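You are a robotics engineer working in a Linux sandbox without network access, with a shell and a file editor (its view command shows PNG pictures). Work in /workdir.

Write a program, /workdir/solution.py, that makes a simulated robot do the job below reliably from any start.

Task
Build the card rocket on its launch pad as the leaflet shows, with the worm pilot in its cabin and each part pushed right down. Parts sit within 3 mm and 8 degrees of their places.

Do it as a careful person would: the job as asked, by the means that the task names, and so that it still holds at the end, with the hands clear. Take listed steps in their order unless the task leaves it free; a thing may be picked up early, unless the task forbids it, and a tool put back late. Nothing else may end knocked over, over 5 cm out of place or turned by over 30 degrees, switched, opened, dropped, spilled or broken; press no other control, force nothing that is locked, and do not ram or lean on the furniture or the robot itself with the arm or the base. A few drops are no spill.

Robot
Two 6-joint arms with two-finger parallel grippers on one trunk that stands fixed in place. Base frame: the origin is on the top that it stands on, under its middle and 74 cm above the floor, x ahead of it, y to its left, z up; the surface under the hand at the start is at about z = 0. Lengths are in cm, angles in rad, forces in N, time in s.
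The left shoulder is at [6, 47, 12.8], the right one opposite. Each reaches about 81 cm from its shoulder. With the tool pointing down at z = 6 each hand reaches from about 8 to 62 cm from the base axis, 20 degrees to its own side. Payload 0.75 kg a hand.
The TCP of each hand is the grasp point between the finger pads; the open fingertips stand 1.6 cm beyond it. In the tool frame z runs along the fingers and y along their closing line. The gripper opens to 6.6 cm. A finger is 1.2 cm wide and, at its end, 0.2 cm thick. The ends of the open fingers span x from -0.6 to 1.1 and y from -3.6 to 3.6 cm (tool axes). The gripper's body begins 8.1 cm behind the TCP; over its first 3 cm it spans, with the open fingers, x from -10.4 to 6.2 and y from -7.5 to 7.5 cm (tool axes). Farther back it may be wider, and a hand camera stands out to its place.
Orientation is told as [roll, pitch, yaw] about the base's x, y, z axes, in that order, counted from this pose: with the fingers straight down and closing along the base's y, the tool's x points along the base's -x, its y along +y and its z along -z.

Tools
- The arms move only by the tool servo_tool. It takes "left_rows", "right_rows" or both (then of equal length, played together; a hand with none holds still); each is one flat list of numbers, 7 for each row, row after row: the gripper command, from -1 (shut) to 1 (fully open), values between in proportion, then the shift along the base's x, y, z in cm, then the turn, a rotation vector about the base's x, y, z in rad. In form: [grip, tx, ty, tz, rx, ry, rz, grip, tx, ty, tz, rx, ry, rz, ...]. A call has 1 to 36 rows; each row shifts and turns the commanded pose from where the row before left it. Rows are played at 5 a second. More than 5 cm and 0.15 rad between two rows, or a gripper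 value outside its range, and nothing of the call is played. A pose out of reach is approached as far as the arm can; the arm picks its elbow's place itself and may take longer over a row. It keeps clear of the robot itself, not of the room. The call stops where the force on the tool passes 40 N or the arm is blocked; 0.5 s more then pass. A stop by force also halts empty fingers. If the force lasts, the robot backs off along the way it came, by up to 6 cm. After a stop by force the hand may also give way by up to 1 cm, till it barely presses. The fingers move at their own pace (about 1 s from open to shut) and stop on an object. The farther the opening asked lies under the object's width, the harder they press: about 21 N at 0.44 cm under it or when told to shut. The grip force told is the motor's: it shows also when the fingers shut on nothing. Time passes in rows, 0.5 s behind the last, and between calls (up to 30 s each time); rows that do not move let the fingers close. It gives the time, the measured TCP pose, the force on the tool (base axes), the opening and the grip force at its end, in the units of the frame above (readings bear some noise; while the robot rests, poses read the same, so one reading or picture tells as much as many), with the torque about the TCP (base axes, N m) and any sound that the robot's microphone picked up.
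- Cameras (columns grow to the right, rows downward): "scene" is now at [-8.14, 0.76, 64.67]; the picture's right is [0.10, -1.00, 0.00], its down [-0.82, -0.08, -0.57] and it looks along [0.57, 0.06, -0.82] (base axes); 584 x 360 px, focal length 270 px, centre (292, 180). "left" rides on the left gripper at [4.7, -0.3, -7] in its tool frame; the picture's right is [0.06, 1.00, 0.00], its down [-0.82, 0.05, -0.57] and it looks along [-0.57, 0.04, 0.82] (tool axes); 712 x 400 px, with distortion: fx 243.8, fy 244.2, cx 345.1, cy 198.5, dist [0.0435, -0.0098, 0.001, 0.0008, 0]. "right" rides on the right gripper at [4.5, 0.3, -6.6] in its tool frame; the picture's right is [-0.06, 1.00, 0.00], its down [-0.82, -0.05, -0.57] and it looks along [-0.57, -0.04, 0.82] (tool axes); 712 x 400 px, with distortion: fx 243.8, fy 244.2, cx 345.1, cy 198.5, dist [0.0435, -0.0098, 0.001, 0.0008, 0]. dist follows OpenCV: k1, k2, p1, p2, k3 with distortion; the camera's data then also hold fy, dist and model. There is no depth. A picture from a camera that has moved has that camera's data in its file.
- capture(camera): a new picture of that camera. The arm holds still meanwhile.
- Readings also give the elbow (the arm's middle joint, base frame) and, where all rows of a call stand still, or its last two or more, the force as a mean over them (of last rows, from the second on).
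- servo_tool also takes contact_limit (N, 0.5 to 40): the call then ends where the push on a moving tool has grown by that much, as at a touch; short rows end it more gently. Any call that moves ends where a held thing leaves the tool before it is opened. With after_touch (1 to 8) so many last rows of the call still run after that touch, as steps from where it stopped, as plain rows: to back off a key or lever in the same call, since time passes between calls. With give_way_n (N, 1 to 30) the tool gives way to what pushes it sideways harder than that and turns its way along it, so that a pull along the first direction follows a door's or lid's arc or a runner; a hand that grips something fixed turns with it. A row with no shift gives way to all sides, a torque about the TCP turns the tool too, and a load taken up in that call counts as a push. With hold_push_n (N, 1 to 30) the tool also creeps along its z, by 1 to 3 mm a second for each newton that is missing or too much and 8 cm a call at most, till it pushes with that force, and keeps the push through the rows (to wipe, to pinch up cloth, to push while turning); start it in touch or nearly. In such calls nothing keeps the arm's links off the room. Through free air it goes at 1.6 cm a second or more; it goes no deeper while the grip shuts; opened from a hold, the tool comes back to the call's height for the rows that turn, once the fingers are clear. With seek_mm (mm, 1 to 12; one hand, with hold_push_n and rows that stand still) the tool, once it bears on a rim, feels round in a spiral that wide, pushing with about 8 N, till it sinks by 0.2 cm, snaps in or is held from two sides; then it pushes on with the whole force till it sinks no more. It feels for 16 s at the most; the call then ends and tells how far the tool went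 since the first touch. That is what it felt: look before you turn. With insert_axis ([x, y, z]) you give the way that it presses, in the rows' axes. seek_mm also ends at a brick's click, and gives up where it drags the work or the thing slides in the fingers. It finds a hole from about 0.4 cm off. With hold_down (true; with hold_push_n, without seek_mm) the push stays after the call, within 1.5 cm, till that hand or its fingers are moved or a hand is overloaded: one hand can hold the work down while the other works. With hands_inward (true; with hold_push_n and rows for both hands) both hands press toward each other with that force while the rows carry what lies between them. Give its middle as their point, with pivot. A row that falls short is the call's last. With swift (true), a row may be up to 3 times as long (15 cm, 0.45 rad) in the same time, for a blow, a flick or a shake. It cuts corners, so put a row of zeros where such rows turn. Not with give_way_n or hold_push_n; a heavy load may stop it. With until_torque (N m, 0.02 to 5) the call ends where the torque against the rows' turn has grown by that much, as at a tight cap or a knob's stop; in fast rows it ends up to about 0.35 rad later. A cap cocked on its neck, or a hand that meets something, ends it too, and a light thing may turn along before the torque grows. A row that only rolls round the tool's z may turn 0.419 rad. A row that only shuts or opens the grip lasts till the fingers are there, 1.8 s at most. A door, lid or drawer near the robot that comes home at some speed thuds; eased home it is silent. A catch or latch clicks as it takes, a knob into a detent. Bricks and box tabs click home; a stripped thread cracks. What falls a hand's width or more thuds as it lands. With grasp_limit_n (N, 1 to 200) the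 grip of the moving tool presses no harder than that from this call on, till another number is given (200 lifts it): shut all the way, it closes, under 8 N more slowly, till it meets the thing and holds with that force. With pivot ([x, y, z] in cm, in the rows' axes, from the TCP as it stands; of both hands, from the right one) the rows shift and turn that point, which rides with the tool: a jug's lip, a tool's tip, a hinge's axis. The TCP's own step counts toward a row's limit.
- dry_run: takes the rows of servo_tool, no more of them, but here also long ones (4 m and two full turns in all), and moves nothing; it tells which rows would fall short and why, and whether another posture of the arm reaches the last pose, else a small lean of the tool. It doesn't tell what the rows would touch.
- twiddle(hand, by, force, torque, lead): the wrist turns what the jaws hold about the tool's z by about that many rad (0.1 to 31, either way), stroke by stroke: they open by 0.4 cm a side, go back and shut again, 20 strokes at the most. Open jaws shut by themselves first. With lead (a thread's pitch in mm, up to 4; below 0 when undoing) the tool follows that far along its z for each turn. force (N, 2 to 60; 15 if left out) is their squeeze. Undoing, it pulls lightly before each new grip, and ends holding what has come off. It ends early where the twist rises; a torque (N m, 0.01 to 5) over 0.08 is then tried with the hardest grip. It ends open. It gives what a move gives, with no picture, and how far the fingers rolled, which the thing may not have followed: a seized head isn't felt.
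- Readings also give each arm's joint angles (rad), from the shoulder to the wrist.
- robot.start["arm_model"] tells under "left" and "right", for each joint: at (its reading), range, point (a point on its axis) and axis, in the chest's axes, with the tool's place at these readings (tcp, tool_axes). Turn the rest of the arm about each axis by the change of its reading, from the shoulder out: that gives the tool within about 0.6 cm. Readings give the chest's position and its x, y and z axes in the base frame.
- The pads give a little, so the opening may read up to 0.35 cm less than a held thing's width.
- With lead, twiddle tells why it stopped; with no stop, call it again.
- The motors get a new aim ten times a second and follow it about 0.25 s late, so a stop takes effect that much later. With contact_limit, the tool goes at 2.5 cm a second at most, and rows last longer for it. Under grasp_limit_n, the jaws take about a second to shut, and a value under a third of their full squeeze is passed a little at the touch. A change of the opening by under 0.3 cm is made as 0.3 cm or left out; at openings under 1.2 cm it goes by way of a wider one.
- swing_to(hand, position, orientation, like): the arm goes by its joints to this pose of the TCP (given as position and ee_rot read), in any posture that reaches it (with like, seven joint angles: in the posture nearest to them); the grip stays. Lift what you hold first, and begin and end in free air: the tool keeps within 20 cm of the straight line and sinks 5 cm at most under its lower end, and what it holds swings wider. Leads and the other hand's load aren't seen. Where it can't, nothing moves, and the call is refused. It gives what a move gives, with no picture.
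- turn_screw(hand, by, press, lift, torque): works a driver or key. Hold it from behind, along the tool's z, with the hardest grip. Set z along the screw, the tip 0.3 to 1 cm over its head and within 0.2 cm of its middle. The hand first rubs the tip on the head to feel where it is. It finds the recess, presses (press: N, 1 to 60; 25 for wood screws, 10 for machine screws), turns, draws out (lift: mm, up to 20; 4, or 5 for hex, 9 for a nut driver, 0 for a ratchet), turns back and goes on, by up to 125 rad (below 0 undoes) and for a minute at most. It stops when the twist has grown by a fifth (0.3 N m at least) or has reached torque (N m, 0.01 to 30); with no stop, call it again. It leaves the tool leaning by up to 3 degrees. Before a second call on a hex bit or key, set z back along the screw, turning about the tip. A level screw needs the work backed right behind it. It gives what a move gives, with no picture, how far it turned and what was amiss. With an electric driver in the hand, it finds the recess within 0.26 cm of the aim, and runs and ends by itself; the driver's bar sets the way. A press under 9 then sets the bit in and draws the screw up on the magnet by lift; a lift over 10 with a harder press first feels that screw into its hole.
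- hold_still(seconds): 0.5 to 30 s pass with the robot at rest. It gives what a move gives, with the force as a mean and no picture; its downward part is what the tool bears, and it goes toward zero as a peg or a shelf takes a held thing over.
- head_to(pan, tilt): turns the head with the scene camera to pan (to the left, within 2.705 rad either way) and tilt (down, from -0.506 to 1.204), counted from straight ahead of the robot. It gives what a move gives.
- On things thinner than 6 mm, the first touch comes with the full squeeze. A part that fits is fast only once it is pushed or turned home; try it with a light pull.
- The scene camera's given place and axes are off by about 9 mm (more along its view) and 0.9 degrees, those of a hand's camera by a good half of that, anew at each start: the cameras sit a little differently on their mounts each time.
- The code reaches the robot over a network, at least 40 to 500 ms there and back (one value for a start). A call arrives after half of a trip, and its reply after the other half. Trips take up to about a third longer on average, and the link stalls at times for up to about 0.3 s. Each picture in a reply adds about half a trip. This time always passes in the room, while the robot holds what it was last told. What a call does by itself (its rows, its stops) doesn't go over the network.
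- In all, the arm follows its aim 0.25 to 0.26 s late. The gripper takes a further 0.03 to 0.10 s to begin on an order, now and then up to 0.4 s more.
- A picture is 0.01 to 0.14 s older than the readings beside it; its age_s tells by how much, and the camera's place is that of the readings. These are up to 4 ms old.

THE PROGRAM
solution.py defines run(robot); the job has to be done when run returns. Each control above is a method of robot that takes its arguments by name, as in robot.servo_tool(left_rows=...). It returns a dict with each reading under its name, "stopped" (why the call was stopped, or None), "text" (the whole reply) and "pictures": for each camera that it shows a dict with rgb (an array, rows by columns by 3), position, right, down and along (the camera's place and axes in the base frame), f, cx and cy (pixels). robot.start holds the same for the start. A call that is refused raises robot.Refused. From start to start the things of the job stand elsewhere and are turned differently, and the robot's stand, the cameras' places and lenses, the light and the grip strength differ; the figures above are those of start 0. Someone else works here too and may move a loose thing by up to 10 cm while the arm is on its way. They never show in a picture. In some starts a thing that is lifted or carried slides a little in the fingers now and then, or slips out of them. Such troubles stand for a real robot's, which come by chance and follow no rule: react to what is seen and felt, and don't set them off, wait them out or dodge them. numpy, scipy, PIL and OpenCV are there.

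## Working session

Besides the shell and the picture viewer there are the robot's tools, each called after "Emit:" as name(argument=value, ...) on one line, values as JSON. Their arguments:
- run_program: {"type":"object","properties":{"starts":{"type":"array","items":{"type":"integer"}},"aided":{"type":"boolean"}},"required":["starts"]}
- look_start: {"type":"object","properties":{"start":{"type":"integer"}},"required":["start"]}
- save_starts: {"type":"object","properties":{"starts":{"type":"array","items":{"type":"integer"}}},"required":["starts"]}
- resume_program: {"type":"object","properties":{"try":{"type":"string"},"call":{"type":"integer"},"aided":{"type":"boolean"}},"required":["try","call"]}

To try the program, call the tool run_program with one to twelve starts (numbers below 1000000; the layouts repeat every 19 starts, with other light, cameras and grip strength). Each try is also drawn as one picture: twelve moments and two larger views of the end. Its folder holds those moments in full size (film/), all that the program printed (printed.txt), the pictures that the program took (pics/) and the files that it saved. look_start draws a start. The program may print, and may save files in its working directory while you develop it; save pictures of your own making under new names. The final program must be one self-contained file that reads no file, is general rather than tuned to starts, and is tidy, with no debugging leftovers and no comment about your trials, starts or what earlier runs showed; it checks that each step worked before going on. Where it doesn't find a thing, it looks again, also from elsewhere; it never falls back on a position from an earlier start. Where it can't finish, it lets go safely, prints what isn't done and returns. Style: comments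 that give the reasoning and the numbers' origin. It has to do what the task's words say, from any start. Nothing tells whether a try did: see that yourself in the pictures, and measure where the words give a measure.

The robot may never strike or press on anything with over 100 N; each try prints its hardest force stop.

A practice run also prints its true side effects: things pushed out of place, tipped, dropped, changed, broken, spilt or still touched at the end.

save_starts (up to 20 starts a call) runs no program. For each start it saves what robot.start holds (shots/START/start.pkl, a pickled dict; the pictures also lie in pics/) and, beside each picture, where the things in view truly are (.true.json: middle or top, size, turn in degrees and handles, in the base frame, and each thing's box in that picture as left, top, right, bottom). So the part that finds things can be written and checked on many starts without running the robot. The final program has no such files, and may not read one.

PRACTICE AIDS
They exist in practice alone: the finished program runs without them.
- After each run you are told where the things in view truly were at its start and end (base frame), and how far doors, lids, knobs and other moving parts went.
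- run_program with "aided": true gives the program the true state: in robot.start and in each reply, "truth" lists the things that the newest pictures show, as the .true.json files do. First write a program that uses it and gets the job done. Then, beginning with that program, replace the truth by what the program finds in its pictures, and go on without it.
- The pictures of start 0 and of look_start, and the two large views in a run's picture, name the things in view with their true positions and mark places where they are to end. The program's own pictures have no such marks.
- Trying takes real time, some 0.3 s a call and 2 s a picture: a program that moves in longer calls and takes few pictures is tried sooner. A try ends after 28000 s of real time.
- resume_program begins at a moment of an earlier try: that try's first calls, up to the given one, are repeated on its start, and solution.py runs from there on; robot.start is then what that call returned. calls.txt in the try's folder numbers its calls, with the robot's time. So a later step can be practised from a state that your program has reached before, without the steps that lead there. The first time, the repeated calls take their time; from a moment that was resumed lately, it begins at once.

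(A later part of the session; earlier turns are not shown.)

```bash
cd /workdir/dev; cat p8_job.py rec.py e7.py; cat sim.py t51.py t58.py; cat kit.py
```

```text
# ---------------------------------------------------------------- building

GRIP_FORCE = 200         # holds every part, and dents none of the card tubes
BACK_OFF = 6.0          # along the fingers: their tips are then clear of the tallest part


class Builder(Survey):
    """Takes each part, brings it over the rocket and pushes it home."""

    def grasps(self, part):
        """Poses of the tool in a part's frame: across it, and pitched about the closing line."""
        if part.round:
            # One of them closes level, however the part is tilted.
            yaws, offsets = heading(part.pose[2, :3]) + np.arange(24) * math.pi / 12, [0]
        else:
            # The second card is held beside its middle, for the fingers to pass the first.
            yaws, offsets = [0, math.pi], [-2.0, 2.0] if self.built else [0]
        for yaw, offset, pitch in itertools.product(yaws, offsets, np.arange(-9, 10) * 0.1):
            T = tool_pose([0, 0, 0], yaw, pitch)
            yield shifted(T, offset * X + part.pinch * Z - apply(T, PINCH))

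    def seats(self, part):
        """The poses in which a part is right down in its place."""
        period = part.period or math.pi / 6
        return [self.pad.pose @ part.seat @ pose(turn(k * period * Z))
                for k in range(round(2 * math.pi / period))]

    @staticmethod
    def opening_for(part):
        return min(part.width + 2.2, FULL_OPENING)

    @staticmethod
    def effort(arm, T):
        """How awkward a pose is; the best points down, a little outward, on a bent arm."""
        out = level(arm.azimuth(T[:3, 3]))
        return (length(T[:3, 2] - unit(0.2 * out - Z)) ** 2 + 0.06 * (1 + T[:3, 0] @ out) ** 2
                + 2 * T[2, 1] ** 2 + max(arm.stretch(T) - 54, 0) ** 2 / 100)

    def room_at(self, arm, part, T, solids, rise):
        """The open hand's least room at a pose, backed off from it, and lifted from it."""
        points, joints, least = hand_points(self.opening_for(part)), None, np.inf
        for U in (T, T @ pose(at=-BACK_OFF * Z), shifted(T, rise * Z)):
            joints = arm.posture(U, joints)
            if joints is None:
                return -np.inf
            # Brushing the table does no harm, and the hand sees its height well.
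            least = min(least, arm.room(joints, points, solids),
                        clearance(apply(U, points), self.ground()) + 0.5)
        return least

    def plan(self, part, places):
        """The best arm, grasp and place for taking a part to one of some places, or None."""
        options = []
        for arm, grasp in itertools.product(self.arms, self.grasps(part)):
            take = part.pose @ grasp
            if take[2, 2] < -0.5 and abs(take[2, 1]) < 0.4 and arm.stretch(take) < 58.5:
                effort = self.effort(arm, take)
                options += [(effort + self.effort(arm, place @ grasp), arm, grasp, place)
                            for place in places if arm.stretch(place @ grasp) < 58.5]
        around = self.obstacles([part])
        beside = self.obstacles([part] + self.built)
        rocket = [built.solid() for built in self.built]
        hand = np.concatenate([hand_points(part.width), hand_points(self.opening_for(part))])
        best, takes = (np.inf, None), {}
        for effort, arm, grasp, place in sorted(options, key=first):
            if effort > best[0]:
                break
            key = arm.side, grasp.tobytes()
            if key not in takes:
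                takes[key] = self.room_at(arm, part, part.pose @ grasp, around, 3.0)
            room = takes[key]
            if room > 0.5:
                # At the rocket the hand knows its place best, so it may come closer.
                room = min(room, self.room_at(arm, part, place @ grasp, beside, self.rise(part)),
                           3 * clearance(apply(place @ grasp, hand), rocket))
            effort += max(2 - room, 0) ** 2 / 4
            if room > 0.5 and effort < best[0]:
                best = effort, (arm, grasp, place)
                chosen = room
        if best[1]:
            arm, grasp, place = best[1]
            LOG('plan', part.name, arm.side, best[0], 'room', chosen, 'take', (part.pose @ grasp)[:3, 2], 'put', (place @ grasp)[:3, 2], (place @ grasp)[:3, 0], len(options), len(takes))
        return best[1]

    def rise(self, part):
        """How far above its seat a part passes over all that is built."""
        tops = [p.seat[2, 3] + 2 * p.half[2] for p in self.built]
        return max([PAD_HEIGHT] + tops) - part.seat[2, 3] + 2.0

    def free_spots(self, part):
        """Places on the mat where a part can stand with room all round, the handiest first."""
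        spots = apply(self.board, [(x, y, MAT_TOP) for x in np.arange(-22, 0, 3.0)
                                   for y in np.arange(-18, 19, 3.0)])
        solids = self.obstacles([part])
        room = np.array([clearance(spot[None] + Z, solids) for spot in spots])
        cost = np.linalg.norm(spots - part.centre, axis=1) - 8 * np.minimum(room, 7)
        return [spots[k] for k in np.argsort(cost) if room[k] > part.half[0] + 1.5]

    @staticmethod
    def feel_load(arm):
        part = arm.load[0]
        if not max(part.width - 0.6, 0.12) < arm.opening < part.width + 0.5:
            raise Trouble(f"the {part.name} is not in the fingers")

    @staticmethod
    def slid(held):
        """Where a load may be: as it was, or slid or swung between the fingers."""
        return [turned(shifted(held, along * Z), pitch * Y, PINCH)
                for along, pitch in [(0, 0), (0.6, 0), (0, 0.25), (0, -0.25), (-0.6, 0)]]

    def check_load(self, arm, view):
        """See how a part sits in the fingers."""
        part, held = arm.load
        self.feel_load(arm)
        if not part.round:
            return                      # its own camera sees a card edge on
        tries = []
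        for T in self.slid(held):
            body = Body(part.shape, view.tool @ T, loose(0.3, 0.12, yaw=0.1 * part.marked))
            fit = Fit([view], [body], reaches=(12, 8, 5, 3, 2, 2))
            tries.append((fit.found(body), inverse(view.tool) @ fit.pose(body)))
            if tries[-1][0] > 0.7:
                break
        share, now = max(tries, key=first)
        LOG('in hand', share, gap(held, now), arm.opening)
        if share > 0.4:
            arm.load = part, now

    def pick(self, arm, part, grasp):
        self.park(self.other(arm))
        arm.set_opening(self.opening_for(part))
        joints = arm.posture(part.pose @ grasp)
        self.go(arm, arm.posture(part.pose @ grasp @ pose(at=-BACK_OFF * Z), joints))
        # A last look, in this arm's own reckoning: the part may have been moved meanwhile.
        view = arm.look()
        for earlier in part.views:
            earlier.spread = loose(0.15, 0.005)
        body = Body(part.shape, part.pose,
                    loose(0.3, 0.05, yaw=0.1 * (part.marked or not part.round)))
        fit = Fit([view] + part.views, [body], self.bodies([part]), spacing=2.0)
        LOG('hover', fit.found(body, view), gap(part.pose, fit.pose(body)))
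        if fit.found(body, view) < 0.4:
            raise Trouble(f"the {part.name} is no longer where it was")
        part.pose = fit.pose(body)
        take = part.pose @ grasp
        arm.move(take @ pose(at=-2 * Z))
        arm.settle(take, 0.08)
        arm.set_opening(0, grasp_limit_n=GRIP_FORCE)
        LOG('took', arm.miss(take, PINCH), arm.opening)
        # The fingers centre what they shut on, and turn a card square to them.
        held = inverse(arm.tool) @ part.pose
        held = turned(held, gap(held, inverse(grasp))[3:] * [1, 0, not part.round], PINCH)
        arm.load = part, shifted(held, -apply(held, part.pinch * Z)[1] * Y)
        arm.move(shifted(arm.tool, 3.0 * Z), 0.6)
        self.check_load(arm, arm.look())

    def let_go(self, arm):
        part, held = arm.load
        part.pose, arm.load = arm.tool @ held, None
        arm.set_opening(self.opening_for(part))
        arm.move(arm.tool @ pose(at=-BACK_OFF * Z), 1.0)

    def stand_up(self, part):
        """Stand a part on a free spot, to take it anew from there."""
        for spot in self.free_spots(part)[:12]:
            plan = self.plan(part, [pose(turn(k * math.pi / 6 * Z), spot) for k in range(12)])
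            if plan:
                break
        else:
            raise Trouble(f"the {part.name} cannot be taken where it lies")
        arm, grasp, place = plan
        self.pick(arm, part, grasp)
        self.go(arm, arm.posture(shifted(place, 3 * Z) @ grasp))
        self.check_load(arm, arm.look())
        goal = self.lined_up(arm, place)
        arm.settle(shifted(goal, 0.6 * Z), 0.2)
        arm.push_down(goal, PINCH, 0.3)
        self.let_go(arm)

    @staticmethod
    def lined_up(arm, place):
        """The tool's pose that puts its load in a place, with the least turn that will do."""
        part, held = arm.load
        spun = gap(place, arm.tool @ held)[5]
        spun -= wrap(spun, part.period) if part.period else 0
        return turned(place, spun * Z) @ inverse(held)

    def post_watcher(self, arm, part, put):
        """The other hand's camera watches the joint from the side."""
        watcher = self.other(arm)
        watcher.set_opening(FULL_OPENING)
        joint = apply(self.pad.pose @ part.seat, (min(part.touch, 3) + 1) * Z)
        way = [solid for rise in (0, self.rise(part)) for solid in hand_solids(shifted(put, rise * Z))]
        # It looks along the closing line, which is across the carrying hand's own line of sight.
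        self.aim(watcher, joint, 18, watcher.azimuth(joint), 0.85, more=way, facing=put[:3, 1])

    def pair_of_views(self, arm):
        own, side = arm.look(), self.other(arm).look()
        side.spread = loose(0.2, 0.01)  # the arms' reckonings agree to about that
        return own, side

    def measure(self, arm, views, part, guesses):
        """Fit the rocket, and a part near one of some poses, in both hands' pictures.

        Returns the part's pose and its seat's, as this arm reckons, and the share found.
        """
        hiding = [Body(FITTINGS, self.board), Body(HAND, views[0].tool)]
        hiding += [Body(*finger) for finger in arm.fingers(views[0].tool)]
        pad = Body(self.pad.plain, self.pad.pose, loose(0.3, 0.005, yaw=0.02))
        rocket = [pad] + [Body(built.shape, built.pose, carrier=pad) for built in self.built]
        if self.built:
            rocket[-1].spread = loose(0.06, 0.005)
        tries = []
        for T in guesses:
            body = Body(part.shape, T, loose(0.3, 0.08, yaw=0.08 * bool(part.period)))
            fit = Fit(views, rocket + [body], hiding, reaches=(10, 6, 4, 2, 2))
            tries.append((fit.found(body), fit, body))
            LOG('measure', *['%.2f/%d' % (fit.found(b, v), len(fit.hits(b, v))) for b in (pad, rocket[-1], body) for v in views], 'pad', gap(self.pad.pose, fit.pose(pad)), 'part', gap(T, fit.pose(body)), 'side', gap(views[1].pose, fit.pose(views[1]))[:3])
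            if min(fit.found(body, view) for view in views) > 0.7:
                break
        share, fit, body = max(tries, key=first)
        views[1].pose = fit.pose(views[1])
        if part.period > math.pi:       # the pilot's face may not have shown before
            body.pose = self.spin(part, fit.pose(body), views, hiding + rocket)
            fit = Fit(views, rocket + [body], hiding, reaches=(4, 2, 2))
        if max(fit.found(pad), fit.found(rocket[-1])) < 0.5:
            raise Trouble("the rocket is no longer where it was")
        seat = fit.pose(pad) @ part.seat
        if self.built and self.built[-1].round:
            seat[:2, 3] = apply(fit.pose(rocket[-1]), self.built[-1].middle)[:2]
        self.move_pad(fit.pose(pad))
        DEBUG(fit)
        return fit.pose(body), seat, share

    def take_aim(self, arm):
        """The tool's pose that puts its load in its seat, from a look at both."""
        self.feel_load(arm)
        part, held = arm.load
        views = self.pair_of_views(arm)
        guesses = [views[0].tool @ T for T in self.slid(held)]
        now, seat, share = self.measure(arm, views, part, guesses)
        if share < 0.4:
            raise Trouble(f"the {part.name} cannot be made out in the fingers")
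        arm.load = part, inverse(views[0].tool) @ now
        return self.lined_up(arm, seat)

    def insert(self, arm, put):
        """Line the load up over the rocket and push it home; if it catches, lift and aim anew."""
        part = arm.load[0]
        self.post_watcher(arm, part, put)
        self.go(arm, arm.posture(shifted(put, self.rise(part) * Z)))
        self.check_load(arm, arm.look())
        pushed = False
        for _ in range(14):
            goal = self.take_aim(arm)
            foot = arm.load[1][:3, 3]
            miss, askew = arm.miss(goal, foot), length(gap(arm.tool, goal)[3:])
            LOG('off', miss, gap(arm.tool, goal)[3:])
            height = -miss[2]
            if pushed and height < 0.2 and askew < 0.08:
                return self.let_go(arm)
            if pushed:
                arm.move(shifted(arm.tool, (part.touch + 1.2 - height) * Z), 0.6)
                pushed = False
            # The lead-ins are 2 mm wide; steering takes out what is left of that.
            elif height > part.touch + 0.9 or length(miss[:2]) > 0.15 or askew > 0.03:
                above = part.touch + (1.2 if height > part.touch + 1.6 else 0.45)
                arm.settle(shifted(goal, above * Z), 0.06, foot)
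            else:
                arm.push_down(goal, foot, part.touch - 0.3,
                              wiggle=(0.3, 0.04) if part.round else (0.6, 0))
                pushed = True
        raise Trouble(f"the {part.name} does not go in")

    def sits(self, arm, part):
        """Whether a part that the arm has let go is right down in its place."""
        home = self.pad.pose @ part.seat
        spun = gap(home, part.pose)[5]
        home = turned(home, spun * Z)
        guesses = [home, part.pose] + [shifted(home, share * part.touch * Z) for share in (0.5, 1)]
        part.pose, seat, share = self.measure(arm, self.pair_of_views(arm), part, guesses)
        off = gap(seat, part.pose)
        aside = apply(part.pose, part.middle) - apply(seat, part.middle)
        yaw = wrap(heading(part.pose[:, 0]) - heading(seat[:, 0]), part.period) if part.period else 0
        LOG('placed', part.name, share, aside, math.degrees(tilt_of(part.pose)), math.degrees(yaw), TRUE(self, part))
        return share > 0.5 and length(aside) < 0.22 and tilt_of(part.pose) < 0.07 and abs(yaw) < 0.09

    def add(self, part):
        for _ in range(4):
            try:
                self.locate(part)
                plan = self.plan(part, self.seats(part))
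                if not plan:
                    self.stand_up(part)
                    continue
                arm, grasp, place = plan
                self.pick(arm, part, grasp)
                self.insert(arm, place @ grasp)
                if not self.sits(arm, part):
                    LOG('NOT SEATED')
                self.built.append(part)
                return
            except Trouble as trouble:
                LOG('TROUBLE', trouble)
                if any(arm.load for arm in self.arms):
                    raise
        raise Trouble(f"the {part.name} is not in place")


_OUT=[]
def LOG(*a):
    import sys,time
    np.set_printoptions(precision=3,suppress=True,linewidth=220)
    a=[round(float(v),3) if isinstance(v,(float,np.floating)) else v for v in a]
    if _OUT: print('[%d]'%len(_OUT[1].log),*a,file=_OUT[0],flush=True)
    else: print(*a)
class Rec:
    "development only: keeps every call and reply"
    def __init__(s,robot):
        s._r=robot; s.start=robot.start; s.Refused=robot.Refused; s.log=[('start',{},s._slim(robot.start))]; s.truth={}
        s._note_truth(robot.start); _OUT[:]=[open('out.txt','w'),s]
    def _note_truth(s,r):
        for t in r.get('truth',[]): s.truth[t['name']+(str(int(t['centre'][1]<s.mid(r))) if t['name']=='fin card' else '')]=t
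    def mid(s,r): return 0
    def _slim(s,r):
        r=dict(r); r['pictures']={k:{kk:(cv2.imencode('.png',np.ascontiguousarray(vv))[1] if kk=='rgb' else vv) for kk,vv in v.items()} for k,v in r.get('pictures',{}).items()}
        return r
    def __getattr__(s,n):
        f=getattr(s._r,n)
        def g(**kw):
            r=f(**kw); s.log.append((n,kw,s._slim(r))); s._note_truth(r); return r
        return g
    def save(s):
        import pickle
        pickle.dump(s.log,open('log.pkl','wb'))
def DEBUG(fit): pass
def TRUE(S,part):
    T={}
    for n,kw,r in S.robot.log[-8:]:
        if r.get('truth'): T=r['truth']
    pad=[t for t in T if t['name']=='launch pad']; ts=[t for t in T if t['name'] in part.name]
    if not pad or not ts: return None
    return [((np.array(t['centre'])-pad[0]['centre']-part.seat[:3,3]-part.middle+[0,0,1.5]).round(2).tolist(),t['yaw']-pad[0]['yaw'],t['tilt']) for t in ts]
def run(robot):
    robot=Rec(robot)
    try:
        S=Builder(robot); S.prepare(); LOG('pad',S.pad.pose[:3,3],math.degrees(heading(S.pad.pose[:,0])),robot.truth.get('launch pad'))
        for p in S.parts: S.add(p)
        S.look_round()
    except Exception:
        import traceback; LOG(traceback.format_exc())
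    finally: robot.save()
"offline: a perfect arm and the poses found in the start pictures"
from kit import *
import kit,os
class Kin:
    class Refused(Exception): pass
    def __init__(s,st): s.start=st; s.n=0
def world(n,cls=None):
    st=pickle.load(open(f'/workdir/shots/{n}/start.pkl','rb')); S=(cls or Builder)(Kin(st))
    f=f'/tmp/world{n}.pkl'
    if not os.path.exists(f):
        T=json.load(open(glob.glob(f'/workdir/shots/{n}/pics/*scene*.true.json')[0])); T=T if isinstance(T,list) else T.get('things',T)
        v=View(st['pictures']['scene']); L=kit.LOG; kit.LOG=lambda *a:None; S.find_board(v); S.update(v); kit.LOG=L
        b=[t for t in T if 'board' in t['name']][0]; board=pose(turn(math.radians(b['yaw']+90)*Z),np.r_[b['centre'][:2],0])
        t=[t for t in T if t['name']=='launch pad'][0]; pad=pose(turn(math.radians(t['yaw'])*Z),np.r_[t['centre'][:2],.9]); pad=turned(pad,math.pi*(pad[0,1]>0)*Z)
        P=[]
        for k,p in enumerate(S.parts):
            if k<2: P.append(board@RACKS[k]@pose(turn(math.pi/2*Z),[0,0,1.2])); continue
            ts=[t for t in T if t['name'] in p.name]
            if not ts: P.append(p.pose); continue
            R=np.eye(3) if p.pose is None or ts[0]['tilt']<3 else p.pose[:3,:3]
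            P.append(pose(R,ts[0]['centre']-R@p.middle))
        pickle.dump((board,pad,P),open(f,'wb'))
    S.board,S.pad.pose,P=pickle.load(open(f,'rb'))
    for p,T in zip(S.parts,P): p.pose=T
    for a in S.arms:
        def follow(path,a=a): a.read=path[-1].copy(); S.robot.n+=len(path)
        def opening(w,a=a,**k): a.opening=w
        a.follow=follow; a.set_opening=opening
    for a in S.arms: S.park(a)
    return S
from sim import *
kit.LOG=lambda *a:None
for n in map(int,sys.argv[1:]):
    S=world(n); row=[]; t0=time.time()
    for p in S.parts:
        if p.pose is None: row.append('hid'); p.pose=S.pad.pose@p.seat; S.built.append(p); continue
        plan=S.plan(p,S.seats(p))
        if not plan: row.append('NOPLAN'); p.pose=S.pad.pose@p.seat; S.built.append(p); continue
        arm,grasp,place=plan; w=S.other(arm)
        try:
            S.park(w); arm.opening=S.opening_for(p); S.go(arm,arm.posture(p.pose@grasp@pose(at=-BACK_OFF*Z))); arm.move(p.pose@grasp); arm.load=p,inverse(grasp); arm.opening=p.width
            arm.move(shifted(arm.tool,3*Z)); S.post_watcher(arm,p,place@grasp); S.go(arm,arm.posture(shifted(place@grasp,S.rise(p)*Z)))
            d=apply(place,2*Z)-(w.tool@w.mount)[:3,3]
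            row.append('%s f%.2f d%.0f e%.0f L%.0f'%(arm.side[0],abs(unit(d)@(place@grasp)[:3,1]),length(d),-math.degrees(math.asin(unit(d)[2])),math.degrees(math.acos(-(place@grasp)[2,2]))))
            arm.move(place@grasp); arm.load=None; arm.opening=S.opening_for(p); arm.move(arm.tool@pose(at=-BACK_OFF*Z))
        except Trouble as t: row.append(str(t).upper()); arm.load=None
        p.pose=place; S.built.append(p)
        for a in S.arms:
            try: S.park(a)
            except Trouble as t: row.append('PARK'); a.read=a.posture(tool_pose(a.shoulder*[1,.7,0]+[22,0,24],0,.1))
    print(n,'%.0fs'%(time.time()-t0),' | '.join(row),flush=True)
from sim import *
kit.LOG=lambda *a:None
for n in (4,7):
    S=world(n)
    for p in S.parts[:5]: p.pose=S.pad.pose@p.seat; S.built.append(p)
    p=S.parts[5]; arm,grasp,place=S.plan(p,S.seats(p)); print(n,arm.side,p.centre,(p.pose@grasp)[:3,2],(place@grasp)[:3,2],(place@grasp)[:3,0])
    j0=arm.posture(p.pose@grasp); j1=arm.posture(p.pose@grasp@pose(at=-BACK_OFF*Z)); j2=arm.posture(shifted(place@grasp,S.rise(p)*Z)); print(j0,j1,j2,arm.posture(place@grasp),arm.stretch(shifted(place@grasp,S.rise(p)*Z)))
print(arm.limits)
import sys,glob,json,pickle,time; sys.path.insert(0,'/workdir/dev')
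from lg import load
for f in sorted(glob.glob('/workdir/dev/p[0-9]_*.py'))+['/workdir/dev/rec.py']: exec(compile(open(f).read(),f,'exec'))
np.set_printoptions(precision=3,suppress=True,linewidth=200)
def draw(view,outlines,k=3,box=None,pad=25,gamma=0.8,text=None):
    pts=np.concatenate([o.at for o in outlines]+[np.zeros((0,2))])
    if box is None and len(pts):
        lo=np.maximum(pts.min(0)-pad,0).astype(int); hi=np.minimum(pts.max(0)+pad,view.size).astype(int)
    elif box is None: lo,hi=np.zeros(2,int),view.size; k=0.5
    else: lo,hi=np.array(box[:2]),np.array(box[2:])
    im=(255*(view.rgb[lo[1]:hi[1],lo[0]:hi[0],::-1]/255)**gamma).astype(np.uint8)
    im=cv2.resize(im,None,fx=k,fy=k,interpolation=cv2.INTER_CUBIC)
    for o in outlines:
        w=getattr(o,'weight',np.ones(len(o.at))); off=getattr(o,'offset',np.zeros(len(o.at)))
        for p,ww,oo,c in zip(o.at,w,off,o.crease):
            q=((p-lo+0.5)*k-0.5)
            col=((255,255,0) if c else (0,255,0)) if ww>0.2*(0.5 if c else 1) and abs(oo)<1 else (255,0,255)
            cv2.circle(im,tuple(np.rint(q*16).astype(int)),14,col,-1,cv2.LINE_AA,4)
    im=(im[::-1,::-1] if view.size[0]>600 else im).copy()
    if text: cv2.putText(im,text,(2,11),0,.4,(0,0,0),3); cv2.putText(im,text,(2,11),0,.4,(0,255,255),1)
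    return im
def sheet(ims,name='/workdir/v/a.png',W=1500):
    rows=[];cur=[];w=0
    for im in ims:
        if cur and w+im.shape[1]>W: rows.append(cur);cur=[];w=0
        cur.append(im);w+=im.shape[1]
    rows.append(cur)
    W=max(sum(i.shape[1] for i in r) for r in rows)
    out=[]
    for r in rows:
        h=max(i.shape[0] for i in r); a=np.zeros((h,W,3),np.uint8); x=0
        for i in r: a[:i.shape[0],x:x+i.shape[1]]=i; x+=i.shape[1]
        out.append(a)
    cv2.imwrite(name,np.vstack(out))
def truth_of(r):
    T={}
    for t in r['truth']: T.setdefault(t['name'],[]).append(t)
    return T
class Replay:
    "plays a log back to the program: same calls in the same order"
    class Refused(Exception): pass
    def __init__(s,log): s.log=[e for e in log if e[0]!='note']; s.start=log[0][2]; s.i=0
    def __getattr__(s,n):
        def g(**kw):
            s.i+=1
            if s.i>=len(s.log) or s.log[s.i][0]!=n: raise EOFError('log ends or differs at %d'%s.i)
            return s.log[s.i][2]
        return g
```

```bash
cd /workdir; grep -h -E "placed|TROUBLE|NOT" runs/019_*/out.txt runs/020_*/out.txt runs/018_*/out.txt | cut -c1-200 | sort -k3,4 | head -90
```

```text
[356] NOT SEATED
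[282] placed cabin deck 0.808 [ 0.045 -0.005 -0.042] 0.14 0.0 [([0.1, 0.0, -0.05], -209.0, 0)]
[283] placed cabin deck 0.871 [ 0.031 -0.022 -0.03 ] 0.599 0.0 [([0.1, -0.1, -0.05], -218.0, 0)]
[288] placed cabin deck 0.784 [-0.044 -0.016 -0.001] 0.124 0.0 [([-0.1, -0.1, -0.05], 177.0, 0)]
[294] placed cabin deck 0.874 [ 0.01  -0.043 -0.064] 0.178 0.0 [([0.1, 0.0, -0.05], -277.0, 0)]
[296] placed cabin deck 0.815 [ 0.034  0.006 -0.067] 0.675 0.0 [([0.1, 0.0, -0.05], -86.0, 0)]
[302] placed cabin deck 0.861 [ 0.014  0.056 -0.026] 0.099 0.0 [([0.1, 0.0, -0.05], -254.0, 0)]
[329] placed cabin deck 0.911 [-0.031 -0.035 -0.04 ] 0.356 0.0 [([-0.1, -0.1, -0.05], 136.0, 0)]
[371] placed cabin tube 0.955 [-0.007  0.065 -0.034] 0.334 0.16 [([-0.1, 0.0, -0.0], 1.0, 0)]
[383] placed cabin tube 0.893 [0.025 0.127 0.014] 1.235 0.038 [([0.1, 0.0, -0.0], -180.0, 1)]
[394] placed cabin tube 0.949 [-0.005  0.046  0.072] 1.69 0.42 [([-0.2, 0.1, 0.1], 180.0, 2)]
[402] placed cabin tube 0.881 [ 0.052 -0.038 -0.062] 0.212 0.336 [([0.0, 0.2, -0.0], 0.0, 0)]
[406] placed cabin tube 0.913 [0.035 0.165 0.006] 1.894 -3.4 [([0.0, -0.1, 0.1], -184.0, 2)]
[426] placed cabin tube 0.933 [ 0.03  -0.004 -0.027] 0.534 0.468 [([-0.1, 0.1, -0.0], -270.0, 0)]
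[455] placed cabin tube 0.901 [-0.071  0.023  0.015] 1.702 0.029 [([0.0, -0.2, -0.0], 90.0, 2)]
[419] placed nose cone 0.994 [ 0.048  0.005 -0.052] 0.196 0.0 [([0.0, -0.1, 0.0], -162.0, 0)]
[436] placed nose cone 0.971 [-0.073  0.01  -0.022] 0.08 0.0 [([0.0, 0.0, 0.0], -88.0, 0)]
[440] placed nose cone 0.988 [-0.034 -0.04   0.021] 0.728 0.0 [([-0.3, -0.1, 0.0], 5.0, 1)]
[453] placed nose cone 0.934 [ 0.069 -0.032 -0.089] 0.579 0.0 [([0.0, 0.1, 0.0], 155.0, 0)]
[477] placed nose cone 0.995 [ 0.001  0.012 -0.015] 0.273 0.0 [([-0.1, 0.1, 0.0], -1.0, 0)]
[515] placed nose cone 0.975 [ 0.043 -0.02  -0.105] 0.574 0.0 [([0.0, -0.1, 0.0], -81.0, 0)]
[516] placed nose cone 0.953 [-0.06  -0.049 -0.007] 1.337 0.0 [([-0.1, -0.3, 0.0], -39.0, 1)]
[139] placed orange fin card 0.752 [-0.017  0.014  0.009] 0.169 0.083 [([-0.1, -0.1, 0.0], -180.0, 1), ([-0.1, 0.0, 0.0], -270.0, 0)]
[141] placed orange fin card 0.591 [-0.071  0.08   0.054] 2.032 -1.014 [([0.0, 0.0, 0.0], 0.0, 0), ([0.0, 0.0, 0.0], -90.0, 1)]
[147] placed orange fin card 0.599 [0.038 0.005 0.02 ] 0.916 1.201 [([0.0, 0.0, 0.0], -180.0, 0), ([0.0, 0.1, 0.0], -270.0, 0)]
[150] placed orange fin card 0.719 [-0.031 -0.016  0.013] 0.432 -0.159 [([0.0, -0.1, 0.0], 0.0, 0), ([0.0, -0.1, 0.0], 270.0, 0)]
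[152] placed orange fin card 0.529 [-0.057  0.139  0.035] 1.309 -1.25 [([0.0, 0.0, 0.0], -180.0, 0), ([0.0, 0.0, 0.0], -270.0, 0)]
[161] placed orange fin card 0.741 [ 0.027 -0.008  0.015] 0.574 -0.328 [([0.0, 0.0, 0.0], 0.0, 0), ([0.0, 0.0, 0.0], -90.0, 1)]
[187] placed orange fin card 0.747 [ 0.036 -0.068  0.016] 0.401 -0.206 [([0.1, 0.0, 0.0], 0.0, 0), ([0.1, 0.0, 0.0], -90.0, 1)]
[191] placed orange fin card 0.662 [-0.003  0.04  -0.034] 0.512 -0.1 [([0.0, 0.0, 0.0], 0.0, 0), ([0.0, 0.0, 0.0], 271.0, 0)]
[191] placed orange fin card 0.749 [-0.019 -0.021 -0.015] 0.217 0.007 [([0.0, 0.0, 0.0], 0.0, 0), ([0.0, 0.0, 0.0], 270.0, 0)]
[194] placed orange fin card 0.623 [-0.033 -0.011  0.013] 0.836 -0.259 [([0.0, 0.0, 0.0], -180.0, 0), ([0.0, 0.0, 0.0], -270.0, 0)]
[219] placed orange fin card 0.635 [0.021 0.001 0.04 ] 1.596 -1.959 [([0.0, -0.1, 0.0], 0.0, 0), ([0.0, 0.0, 0.0], -90.0, 0)]
[125] placed red fin card 0.894 [-0.005 -0.121  0.044] 0.915 0.013 [([0.1, 0.0, 0.0], 0.0, 1), ([-13.5, -8.1, -1.8], 0.0, 0)]
[144] placed red fin card 0.724 [-0.006  0.08  -0.033] 0.623 -0.234 [([0.0, 0.1, 0.0], 0.0, 1), ([-13.5, -7.9, -1.8], 0.0, 0)]
[76] placed red fin card 0.819 [ 0.031 -0.058 -0.043] 0.698 -0.018 [([0.0, 0.0, 0.0], 0.0, 0), ([-13.4, -8.1, -1.8], 0.0, 0)]
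[78] placed red fin card 0.846 [-0.057 -0.007  0.02 ] 0.388 -0.217 [([0.0, 0.1, 0.0], 0.0, 1), ([-12.1, -10.0, -1.8], 0.0, 0)]
[79] placed red fin card 0.777 [ 0.072 -0.04  -0.01 ] 0.622 -0.017 [([0.0, -0.1, 0.0], -180.0, 1), ([-13.2, -10.1, -1.8], -223.0, 0)]
[81] placed red fin card 0.789 [ 0.014  0.046 -0.059] 0.924 -0.027 [([0.0, 0.1, 0.0], 0.0, 0), ([-13.8, -7.4, -1.8], 0.0, 0)]
[83] placed red fin card 0.774 [ 0.02  -0.037 -0.062] 0.671 -0.017 [([0.1, -0.1, 0.0], -180.0, 0), ([-13.3, -7.3, -1.8], -226.0, 0)]
[87] placed red fin card 0.811 [ 0.015  0.067 -0.043] 0.844 0.017 [([0.0, 0.0, 0.0], 0.0, 1), ([-13.5, -8.0, -1.8], 0.0, 0)]
[88] placed red fin card 0.814 [-0.002 -0.02  -0.003] 0.348 0.034 [([0.0, 0.0, 0.0], -180.0, 0), ([-14.9, -4.1, -1.8], -256.0, 0)]
[88] placed red fin card 0.878 [-0.017  0.082 -0.031] 0.485 -0.004 [([0.0, 0.1, 0.0], 0.0, 0), ([-13.4, -7.8, -1.8], 0.0, 0)]
[91] placed red fin card 0.816 [-0.027 -0.018  0.036] 0.988 -0.124 [([0.0, 0.0, 0.0], 0.0, 0), ([-13.5, -8.0, -1.8], 0.0, 0)]
[95] placed red fin card 0.743 [ 0.003 -0.036 -0.039] 0.504 -0.093 [([0.0, -0.1, 0.0], -180.0, 0), ([-13.3, -7.3, -1.8], -226.0, 0)]
[95] placed red fin card 0.838 [ 0.    -0.02  -0.072] 0.436 -0.17 [([0.0, 0.0, 0.0], 0.0, 0), ([-13.6, -7.6, -1.8], 0.0, 0)]
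[204] placed slit tube 0.859 [ 0.013  0.031 -0.018] 0.266 -0.675 [([0.0, 0.0, 0.0], 270.0, 0)]
[222] placed slit tube 0.865 [-0.008 -0.044 -0.002] 0.1 -0.067 [([0.0, -0.1, 0.0], 0.0, 0)]
[234] placed slit tube 0.843 [ 0.035 -0.034 -0.03 ] 0.105 -0.003 [([0.0, -0.1, 0.0], 0.0, 0)]
[237] placed slit tube 0.914 [ 0.011  0.035 -0.015] 0.049 0.026 [([0.0, 0.0, 0.0], -90.0, 0)]
[242] placed slit tube 0.848 [ 0.042  0.045 -0.032] 0.411 0.318 [([0.0, 0.1, 0.0], 90.0, 0)]
[254] placed slit tube 0.922 [ 0.032 -0.041 -0.012] 0.222 -0.03 [([0.0, 0.0, 0.0], -90.0, 0)]
[276] placed slit tube 0.893 [-0.018  0.035 -0.025] 0.199 -0.707 [([0.0, 0.0, 0.0], 180.0, 0)]
[202] TROUBLE the orange fin card does not go in
[307] TROUBLE the orange fin card does not go in
[118] TROUBLE the red fin card does not go in
[156] TROUBLE the slit tube is not in sight
[170] TROUBLE the slit tube is not in sight
[180] TROUBLE the slit tube is not in the fingers
[184] TROUBLE the slit tube is not in sight
[198] TROUBLE the slit tube is not in sight
[199] TROUBLE the slit tube cannot be taken where it lies
[206] TROUBLE the slit tube cannot be taken where it lies
[213] TROUBLE the slit tube cannot be taken where it lies
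[220] TROUBLE the slit tube cannot be taken where it lies
[260] TROUBLE the slit tube cannot be made out in the fingers
[320] placed worm pilot 0.716 [-0.008 -0.035 -0.097] 1.733 -1.48 [([0.1, -0.1, 0.0], -186.0, 0)]
[328] placed worm pilot 0.646 [-0.013 -0.018 -0.051] 0.876 1.07 [([0.1, -0.2, 0.0], -147.0, 0)]
[340] placed worm pilot 0.784 [-0.025 -0.022 -0.13 ] 0.613 -0.332 [([0.0, -0.1, 0.0], -178.0, 0)]
[341] placed worm pilot 0.673 [-0.023  0.012 -0.099] 0.413 0.363 [([-0.2, -0.1, 0.0], 4.0, 0)]
[356] placed worm pilot 0.495 [-0.005 -0.008 -0.122] 1.777 -2.346 [([0.0, 0.1, 0.0], -8.0, 0)]
[358] placed worm pilot 0.586 [-0.059  0.039 -0.052] 0.391 1.349 [([0.0, 0.1, 0.0], -175.0, 0)]
[380] placed worm pilot 0.685 [ 0.046  0.001 -0.09 ] 0.266 1.5 [([0.0, -0.1, 0.0], 5.0, 0)]
```

```bash
cd /workdir; grep -h -E "measure" runs/019_start0/out.txt | cut -c1-220 | head -60; cat dev/pushes.py; cat dev/rp.py
```

```text
[60] measure 0.96/348 0.98/182 0.96/348 0.98/182 0.88/132 0.92/88 pad [-0.03  -0.108 -0.037  0.002  0.001 -0.   ] part [-0.012  0.046 -0.063  0.     0.002 -0.   ] side [ 0.002 -0.193 -0.075]
[65] measure 0.95/411 0.97/173 0.95/411 0.97/173 0.98/135 0.99/90 pad [ 0.036  0.018  0.011  0.     0.    -0.   ] part [ 0.021  0.013 -0.009  0.002 -0.004  0.001] side [ 0.029 -0.166 -0.08 ]
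[79] measure 0.89/422 0.96/206 0.89/422 0.96/206 0.95/76 0.89/47 pad [ 0.012 -0.153  0.009 -0.001 -0.012  0.005] part [-0.053  0.071 -0.002 -0.017  0.012 -0.006] side [-0.012 -0.217 -0.182]
[82] measure 0.96/400 0.90/180 0.96/400 0.90/180 0.98/127 0.98/84 pad [ 0.078  0.003  0.009  0.001  0.012 -0.006] part [ 0.043 -0.219  0.074 -0.03  -0.011 -0.   ] side [ 0.062 -0.166 -0.037]
[90] measure 0.95/405 0.94/174 0.95/405 0.94/174 0.98/129 0.94/90 pad [-0.032 -0.005 -0.042  0.     0.002 -0.   ] part [-0.008 -0.006 -0.044  0.006  0.003  0.003] side [ 0.052 -0.172 -0.068]
[100] measure 0.85/412 0.99/206 0.85/412 0.99/206 0.97/67 0.94/50 pad [ 0.045 -0.124  0.027 -0.    -0.011  0.005] part [-0.044 -0.018  0.116 -0.034  0.012 -0.009] side [ 0.005 -0.182 -0.185]
[103] measure 0.95/389 0.98/179 0.95/389 0.98/179 0.96/120 0.99/85 pad [-0.001  0.017 -0.    -0.     0.008 -0.002] part [ 0.013 -0.109  0.048 -0.029 -0.008  0.002] side [ 0.061 -0.151 -0.081]
[114] measure 0.95/392 0.92/204 0.95/392 0.92/204 0.97/130 0.98/90 pad [-0.003 -0.014 -0.038  0.     0.004 -0.   ] part [ 0.036  0.019 -0.028  0.004 -0.006  0.008] side [ 0.076 -0.169 -0.07 ]
[121] measure 0.97/393 0.98/175 0.97/393 0.98/175 0.97/117 0.99/90 pad [ 0.012  0.008  0.03  -0.    -0.001 -0.   ] part [-0.059 -0.103  0.01  -0.025  0.013 -0.004] side [ 0.075 -0.143 -0.051]
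[124] measure 0.98/441 0.90/207 0.98/441 0.90/207 0.95/130 0.89/96 pad [ 0.005 -0.005 -0.003  0.    -0.     0.   ] part [ 0.055  0.033  0.014  0.004 -0.012  0.004] side [ 0.078 -0.16  -0.059]
[130] measure 0.96/389 0.96/207 0.96/389 0.96/207 0.94/126 0.94/63 pad [-0.002  0.002 -0.016 -0.     0.001 -0.   ] part [-0.006 -0.015 -0.079 -0.011  0.002 -0.002] side [ 0.093 -0.137 -0.067]
[139] measure 0.93/408 0.98/209 0.93/408 0.98/209 0.95/73 0.93/44 pad [ 0.03  -0.073  0.014 -0.    -0.002  0.   ] part [ 0.004  0.004  0.053  0.012 -0.002  0.003] side [ 0.049 -0.183 -0.094]
[144] measure 0.83/314 0.99/210 0.83/314 0.99/210 0.63/132 0.90/71 pad [ 0.031  0.038  0.018 -0.001 -0.     0.001] part [ 0.053  0.113 -0.015 -0.003 -0.012 -0.001] side [ 0.083 -0.147 -0.07 ]
[144] measure 0.83/309 0.99/210 0.83/309 0.99/210 0.62/132 0.90/71 pad [ 0.031  0.038  0.018 -0.001 -0.     0.001] part [ 0.097 -0.08   0.016 -0.009 -0.025 -0.001] side [ 0.082 -0.147 -0.072]
[144] measure 0.83/309 0.99/210 0.83/309 0.99/210 0.59/131 0.89/71 pad [ 0.031  0.039  0.019 -0.001 -0.     0.001] part [ 0.059  0.116 -0.46  -0.003 -0.014 -0.001] side [ 0.082 -0.148 -0.069]
[144] measure 0.80/328 0.99/206 0.80/328 0.99/206 0.44/194 0.33/105 pad [ 0.032  0.038  0.018 -0.001  0.001  0.   ] part [ 0.036  0.116 -0.065 -0.004 -0.002 -0.002] side [ 0.087 -0.144 -0.061]
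[175] measure 0.90/253 0.85/261 0.92/74 0.94/53 0.73/100 1.00/175 pad [-0.005  0.026 -0.017 -0.002  0.002 -0.   ] part [ 0.058 -0.012 -0.021 -0.002 -0.005 -0.003] side [ 0.06  -0.001 -0.074]
[186] measure 0.92/253 0.89/261 0.93/56 0.96/53 0.88/93 0.99/171 pad [0.019 0.003 0.011 0.    0.001 0.002] part [0.041 0.02  0.014 0.003 0.002 0.002] side [ 0.078 -0.034 -0.073]
[192] measure 0.97/250 0.86/259 0.97/39 0.91/46 0.89/92 0.98/170 pad [ 0.016  0.002 -0.014 -0.    -0.001  0.   ] part [ 0.005  0.002 -0.022  0.001 -0.002  0.   ] side [ 0.032 -0.013 -0.08 ]
[214] measure 0.90/243 0.85/185 0.74/31 0.83/60 0.74/72 0.74/99 pad [ 0.009 -0.001 -0.008 -0.001  0.001 -0.002] part [-0.047 -0.032 -0.043 -0.008  0.017 -0.003] side [ 0.064  0.036 -0.058]
[219] measure 0.88/303 0.87/189 0.72/53 0.90/59 0.40/113 0.79/125 pad [-0.004  0.008  0.028  0.002 -0.     0.001] part [-0.043 -0.044  0.067 -0.024  0.021 -0.031] side [ 0.043  0.04  -0.025]
[219] measure 0.88/304 0.88/189 0.72/53 0.89/61 0.41/113 0.85/120 pad [-0.004  0.008  0.028  0.002 -0.     0.001] part [-0.024 -0.074  0.034 -0.033  0.026 -0.031] side [ 0.041  0.039 -0.022]
[219] measure 0.92/284 0.69/204 0.88/40 0.72/43 0.46/175 0.04/169 pad [-0.004  0.008  0.029  0.001 -0.     0.001] part [ 0.031  0.149  0.061  0.017  0.008 -0.008] side [ 0.048  0.04  -0.028]
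[219] measure 0.91/288 0.63/259 0.77/47 0.47/47 0.45/204 0.00/180 pad [-0.004  0.007  0.029  0.002 -0.     0.001] part [-0.043  0.174  0.07  -0.001  0.007  0.001] side [ 0.042  0.04  -0.025]
[244] measure 0.89/189 0.88/151 0.93/27 0.73/124 0.61/298 0.78/162 pad [-0.025  0.01  -0.002  0.005 -0.    -0.001] part [-0.185  0.1    0.065  0.011  0.029 -0.001] side [-0.028 -0.066 -0.117]
[244] measure 0.89/189 0.87/151 1.00/25 0.73/124 0.62/298 0.77/161 pad [-0.025  0.011 -0.003  0.005  0.    -0.001] part [-0.246  0.18   0.652  0.01   0.03  -0.001] side [-0.024 -0.067 -0.119]
[244] measure 0.91/185 0.89/150 1.00/25 0.75/123 0.59/299 0.81/163 pad [-0.025  0.013 -0.004  0.006  0.001 -0.002] part [ 0.658 -0.844 -0.084 -0.179 -0.13  -0.01 ] side [ 0.011 -0.067 -0.122]
[244] measure 0.88/193 0.88/147 0.89/28 0.75/121 0.65/290 0.42/166 pad [-0.023  0.011 -0.006  0.005  0.    -0.002] part [-0.754  1.044 -0.145  0.201  0.147 -0.001] side [-0.013 -0.051 -0.127]
[244] measure 0.89/188 0.89/151 1.00/25 0.72/121 0.61/297 0.77/163 pad [-0.025  0.011 -0.002  0.005 -0.    -0.001] part [-0.127  0.019 -0.522  0.011  0.03  -0.002] side [-0.031 -0.065 -0.116]
[252] measure 0.91/198 0.91/150 1.00/28 0.69/84 0.58/298 0.80/161 pad [-0.04  -0.019  0.008  0.003  0.001 -0.   ] part [-0.001  0.007  0.009 -0.     0.     0.005] side [-0.021 -0.08  -0.118]
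[252] measure 0.92/198 0.91/150 1.00/28 0.69/84 0.58/298 0.80/161 pad [-0.04  -0.019  0.008  0.003  0.001 -0.   ] part [-0.089  0.1    0.594 -0.     0.     0.005] side [-0.019 -0.08  -0.117]
[252] measure 0.92/198 0.91/150 1.00/28 0.70/84 0.58/300 0.80/161 pad [-0.04  -0.019  0.008  0.003  0.001 -0.   ] part [ 0.736 -1.019 -0.147 -0.202 -0.146 -0.001] side [-0.021 -0.08  -0.121]
[252] measure 0.91/199 0.91/149 1.00/28 0.69/84 0.61/298 0.81/161 pad [-0.04  -0.019  0.009  0.003  0.001 -0.   ] part [-0.728  1.036 -0.153  0.201  0.146  0.012] side [-0.016 -0.078 -0.108]
[252] measure 0.91/198 0.91/150 1.00/28 0.70/84 0.59/299 0.80/161 pad [-0.04  -0.019  0.008  0.003  0.001 -0.   ] part [ 0.087 -0.087 -0.575 -0.    -0.     0.006] side [-0.021 -0.08  -0.118]
[271] measure 0.89/241 0.89/145 0.90/41 0.73/78 0.94/258 0.83/126 pad [ 0.025  0.013 -0.011  0.001 -0.004  0.003] part [-0.058  0.185  0.033  0.035  0.006 -0.007] side [ 0.021 -0.065 -0.099]
[276] measure 0.89/208 0.86/148 0.60/48 0.60/77 0.89/228 0.90/173 pad [ 0.032  0.001  0.036  0.     0.    -0.   ] part [ 0.007  0.003  0.011  0.009  0.004 -0.008] side [ 0.024 -0.068 -0.079]
[302] measure 0.95/160 0.90/123 0.68/183 0.86/169 0.65/175 0.74/65 pad [-0.078  0.001  0.    -0.    -0.003 -0.   ] part [-0.008  0.011 -0.002  0.002  0.003 -0.   ] side [-0.017  0.181 -0.13 ]
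[302] measure 0.96/160 0.89/124 0.65/187 0.89/162 0.50/175 0.39/71 pad [-0.078  0.004  0.001  0.    -0.002 -0.   ] part [ 0.026 -0.066  0.281 -0.031 -0.006  0.001] side [ 0.003  0.142 -0.101]
[302] measure 0.94/160 0.90/123 0.68/182 0.86/168 0.67/175 0.75/65 pad [-0.078  0.     0.001 -0.    -0.003 -0.   ] part [-0.096  0.402 -0.019  0.244  0.056 -0.006] side [-0.015  0.178 -0.128]
[302] measure 0.95/160 0.90/123 0.67/183 0.83/166 0.53/187 0.43/58 pad [-0.078  0.002 -0.001  0.    -0.002 -0.   ] part [ 0.108  0.101 -0.063  0.029 -0.062 -0.017] side [ 0.005  0.156 -0.119]
[302] measure 0.95/160 0.90/123 0.67/183 0.86/169 0.66/175 0.74/65 pad [-0.078  0.001  0.001 -0.    -0.002 -0.   ] part [-0.048  0.128 -0.584  0.002  0.004 -0.   ] side [-0.015  0.176 -0.122]
[305] measure 0.93/165 0.89/123 0.70/195 0.94/145 0.65/175 0.86/69 pad [ 0.004 -0.022 -0.01  -0.    -0.001  0.001] part [ 0.005  0.014  0.     0.004 -0.002  0.   ] side [-0.014  0.166 -0.187]
[305] measure 0.93/165 0.89/122 0.71/195 0.94/145 0.65/175 0.86/69 pad [ 0.004 -0.021 -0.011 -0.001 -0.001  0.001] part [ 0.025 -0.107  0.583  0.005 -0.002  0.   ] side [-0.015  0.169 -0.192]
[305] measure 0.93/165 0.89/123 0.71/195 0.94/145 0.63/175 0.88/67 pad [ 0.004 -0.022 -0.009 -0.    -0.001  0.001] part [-0.085  0.407 -0.018  0.246  0.053  0.003] side [-0.013  0.163 -0.185]
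[305] measure 0.93/165 0.92/124 0.70/189 0.94/146 0.48/190 0.51/61 pad [ 0.004 -0.02  -0.006 -0.    -0.001  0.001] part [ 0.041  0.081 -0.084  0.014 -0.024 -0.007] side [ 0.006  0.123 -0.133]
[305] measure 0.93/165 0.90/124 0.70/195 0.94/145 0.66/176 0.85/68 pad [ 0.004 -0.022 -0.009 -0.    -0.001  0.001] part [-0.016  0.136 -0.584  0.004 -0.002  0.   ] side [-0.012  0.164 -0.183]
[309] measure 0.93/169 0.97/127 0.74/180 0.96/141 0.69/175 0.90/72 pad [-0.003  0.047 -0.02  -0.001 -0.    -0.   ] part [-0.003  0.003  0.007  0.002  0.002  0.   ] side [ 0.     0.164 -0.174]
[309] measure 0.93/169 0.94/126 0.73/181 0.96/141 0.69/175 0.89/72 pad [-0.003  0.047 -0.021 -0.    -0.    -0.   ] part [ 0.023 -0.126  0.587  0.002  0.002  0.   ] side [-0.002  0.172 -0.186]
[309] measure 0.93/169 0.96/127 0.73/181 0.96/141 0.64/171 0.91/69 pad [-0.003  0.047 -0.02  -0.    -0.    -0.   ] part [-0.091  0.395 -0.007  0.243  0.055  0.001] side [ 0.001  0.164 -0.178]
[309] measure 0.93/168 0.95/123 0.75/178 0.92/144 0.55/184 0.46/63 pad [-0.004  0.043 -0.016  0.     0.    -0.   ] part [ 0.114  0.071 -0.065  0.02  -0.069 -0.019] side [ 0.033  0.142 -0.156]
[309] measure 0.93/169 0.97/126 0.74/179 0.96/140 0.69/176 0.90/69 pad [-0.003  0.046 -0.019 -0.001 -0.    -0.   ] part [-0.027  0.131 -0.574  0.002  0.002  0.   ] side [ 0.002  0.162 -0.168]
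[324] measure 0.92/174 0.96/126 0.80/159 0.92/123 0.76/161 0.98/61 pad [-0.003  0.022  0.006  0.     0.002 -0.   ] part [-0.021 -0.056  0.031 -0.033  0.01  -0.   ] side [ 0.021  0.145 -0.119]
[329] measure 0.91/162 0.96/126 0.75/114 0.94/129 0.93/143 0.88/93 pad [ 0.041 -0.03   0.012  0.001 -0.    -0.001] part [-0.043  0.036 -0.029 -0.001  0.008  0.   ] side [ 0.058  0.115 -0.113]
[360] measure 0.93/179 1.00/75 0.79/126 0.97/97 0.64/74 1.00/24 pad [ 0.067 -0.002 -0.012 -0.002 -0.002 -0.001] part [ 0.002  0.003 -0.008  0.     0.     0.007] side [ 0.034 -0.06  -0.048]
[360] measure 0.94/179 1.00/76 0.80/126 0.97/97 0.66/73 1.00/24 pad [ 0.067 -0.002 -0.014 -0.003 -0.002 -0.001] part [-0.077 -0.058  0.573  0.     0.001  0.001] side [ 0.036 -0.061 -0.055]
[360] measure 0.93/179 1.00/75 0.80/124 0.97/97 0.39/87 0.63/30 pad [ 0.067 -0.003 -0.012 -0.002 -0.002 -0.001] part [ 0.222  0.214 -0.108  0.07   0.015 -0.014] side [ 0.037 -0.062 -0.044]
[360] measure 0.94/179 1.00/76 0.81/125 0.96/97 0.45/73 0.92/25 pad [ 0.067 -0.002 -0.014 -0.003 -0.002 -0.001] part [-0.33  -0.283 -0.008 -0.137  0.088 -0.012] side [ 0.03  -0.062 -0.057]
[360] measure 0.92/182 1.00/74 0.78/124 0.96/98 0.61/72 1.00/24 pad [ 0.067 -0.002 -0.011 -0.003 -0.002 -0.001] part [ 0.08   0.063 -0.591 -0.001 -0.    -0.011] side [ 0.033 -0.057 -0.043]
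[364] measure 0.94/172 1.00/74 0.75/134 0.93/82 0.59/71 0.91/23 pad [ 0.002  0.005  0.001 -0.001 -0.001 -0.   ] part [-0.01  -0.006  0.022  0.001 -0.     0.002] side [ 0.034 -0.022 -0.064]
[364] measure 0.94/172 1.00/74 0.77/135 0.93/82 0.60/75 0.91/23 pad [ 0.002  0.005  0.    -0.001 -0.001 -0.   ] part [-0.107 -0.081  0.595  0.     0.     0.002] side [ 0.035 -0.022 -0.073]
import re,sys,glob
for f in sys.argv[2:]:
    part=None; cur=[]
    for l in open(f+'/out.txt'):
        m=re.match(r'\[\d+\] plan (.*?) (left|right)',l)
        if m: part=m[1]
        m=re.match(r'\[\d+\] push (\d+) \[(.*?)\] \[(.*?)\] \[(.*?)\]',l)
        if m: cur.append((float(m[2].split()[2]),float(m[4].split()[2]),'W'*(m[1]=='9')))
        elif cur:
            if sys.argv[1] in part: print(f[5:],part[:6],' '.join('%s%.2f:%.0f'%(c,-a,b) for a,b,c in cur))
            cur=[]
"rp.py RUN [calls...] : replay a log through the present pieces; draw the fits made at these calls"
from kit import *
import kit,traceback
exec(open('/workdir/dev/e7.py').read(),kit.__dict__)
import os; os.chdir('/tmp')
log=load(sys.argv[1]); kit.Rec.save=lambda s:None
calls=[int(c) for c in sys.argv[2:]]; R=Replay(log); ims=[]
K=float(os.environ.get('K',2.5))
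def DEBUG(fit):
    if R.i+1 in calls:
        for v in dict.fromkeys(p[0] for p in fit.pairs):
            O=[o for o,p in zip(fit.outlines,fit.pairs) if p[0] is v]
            pts=O[-1].at
            box=None if not len(pts) else np.r_[np.maximum(pts.min(0)-45,0),np.minimum(pts.max(0)+45,v.size)].astype(int)
            ims.append(draw(v,O,k=K,box=box,text=str(R.i+1)))
        if R.i+1==max(calls): sheet(ims); raise SystemExit
kit.DEBUG=DEBUG
kit.run(R)
```

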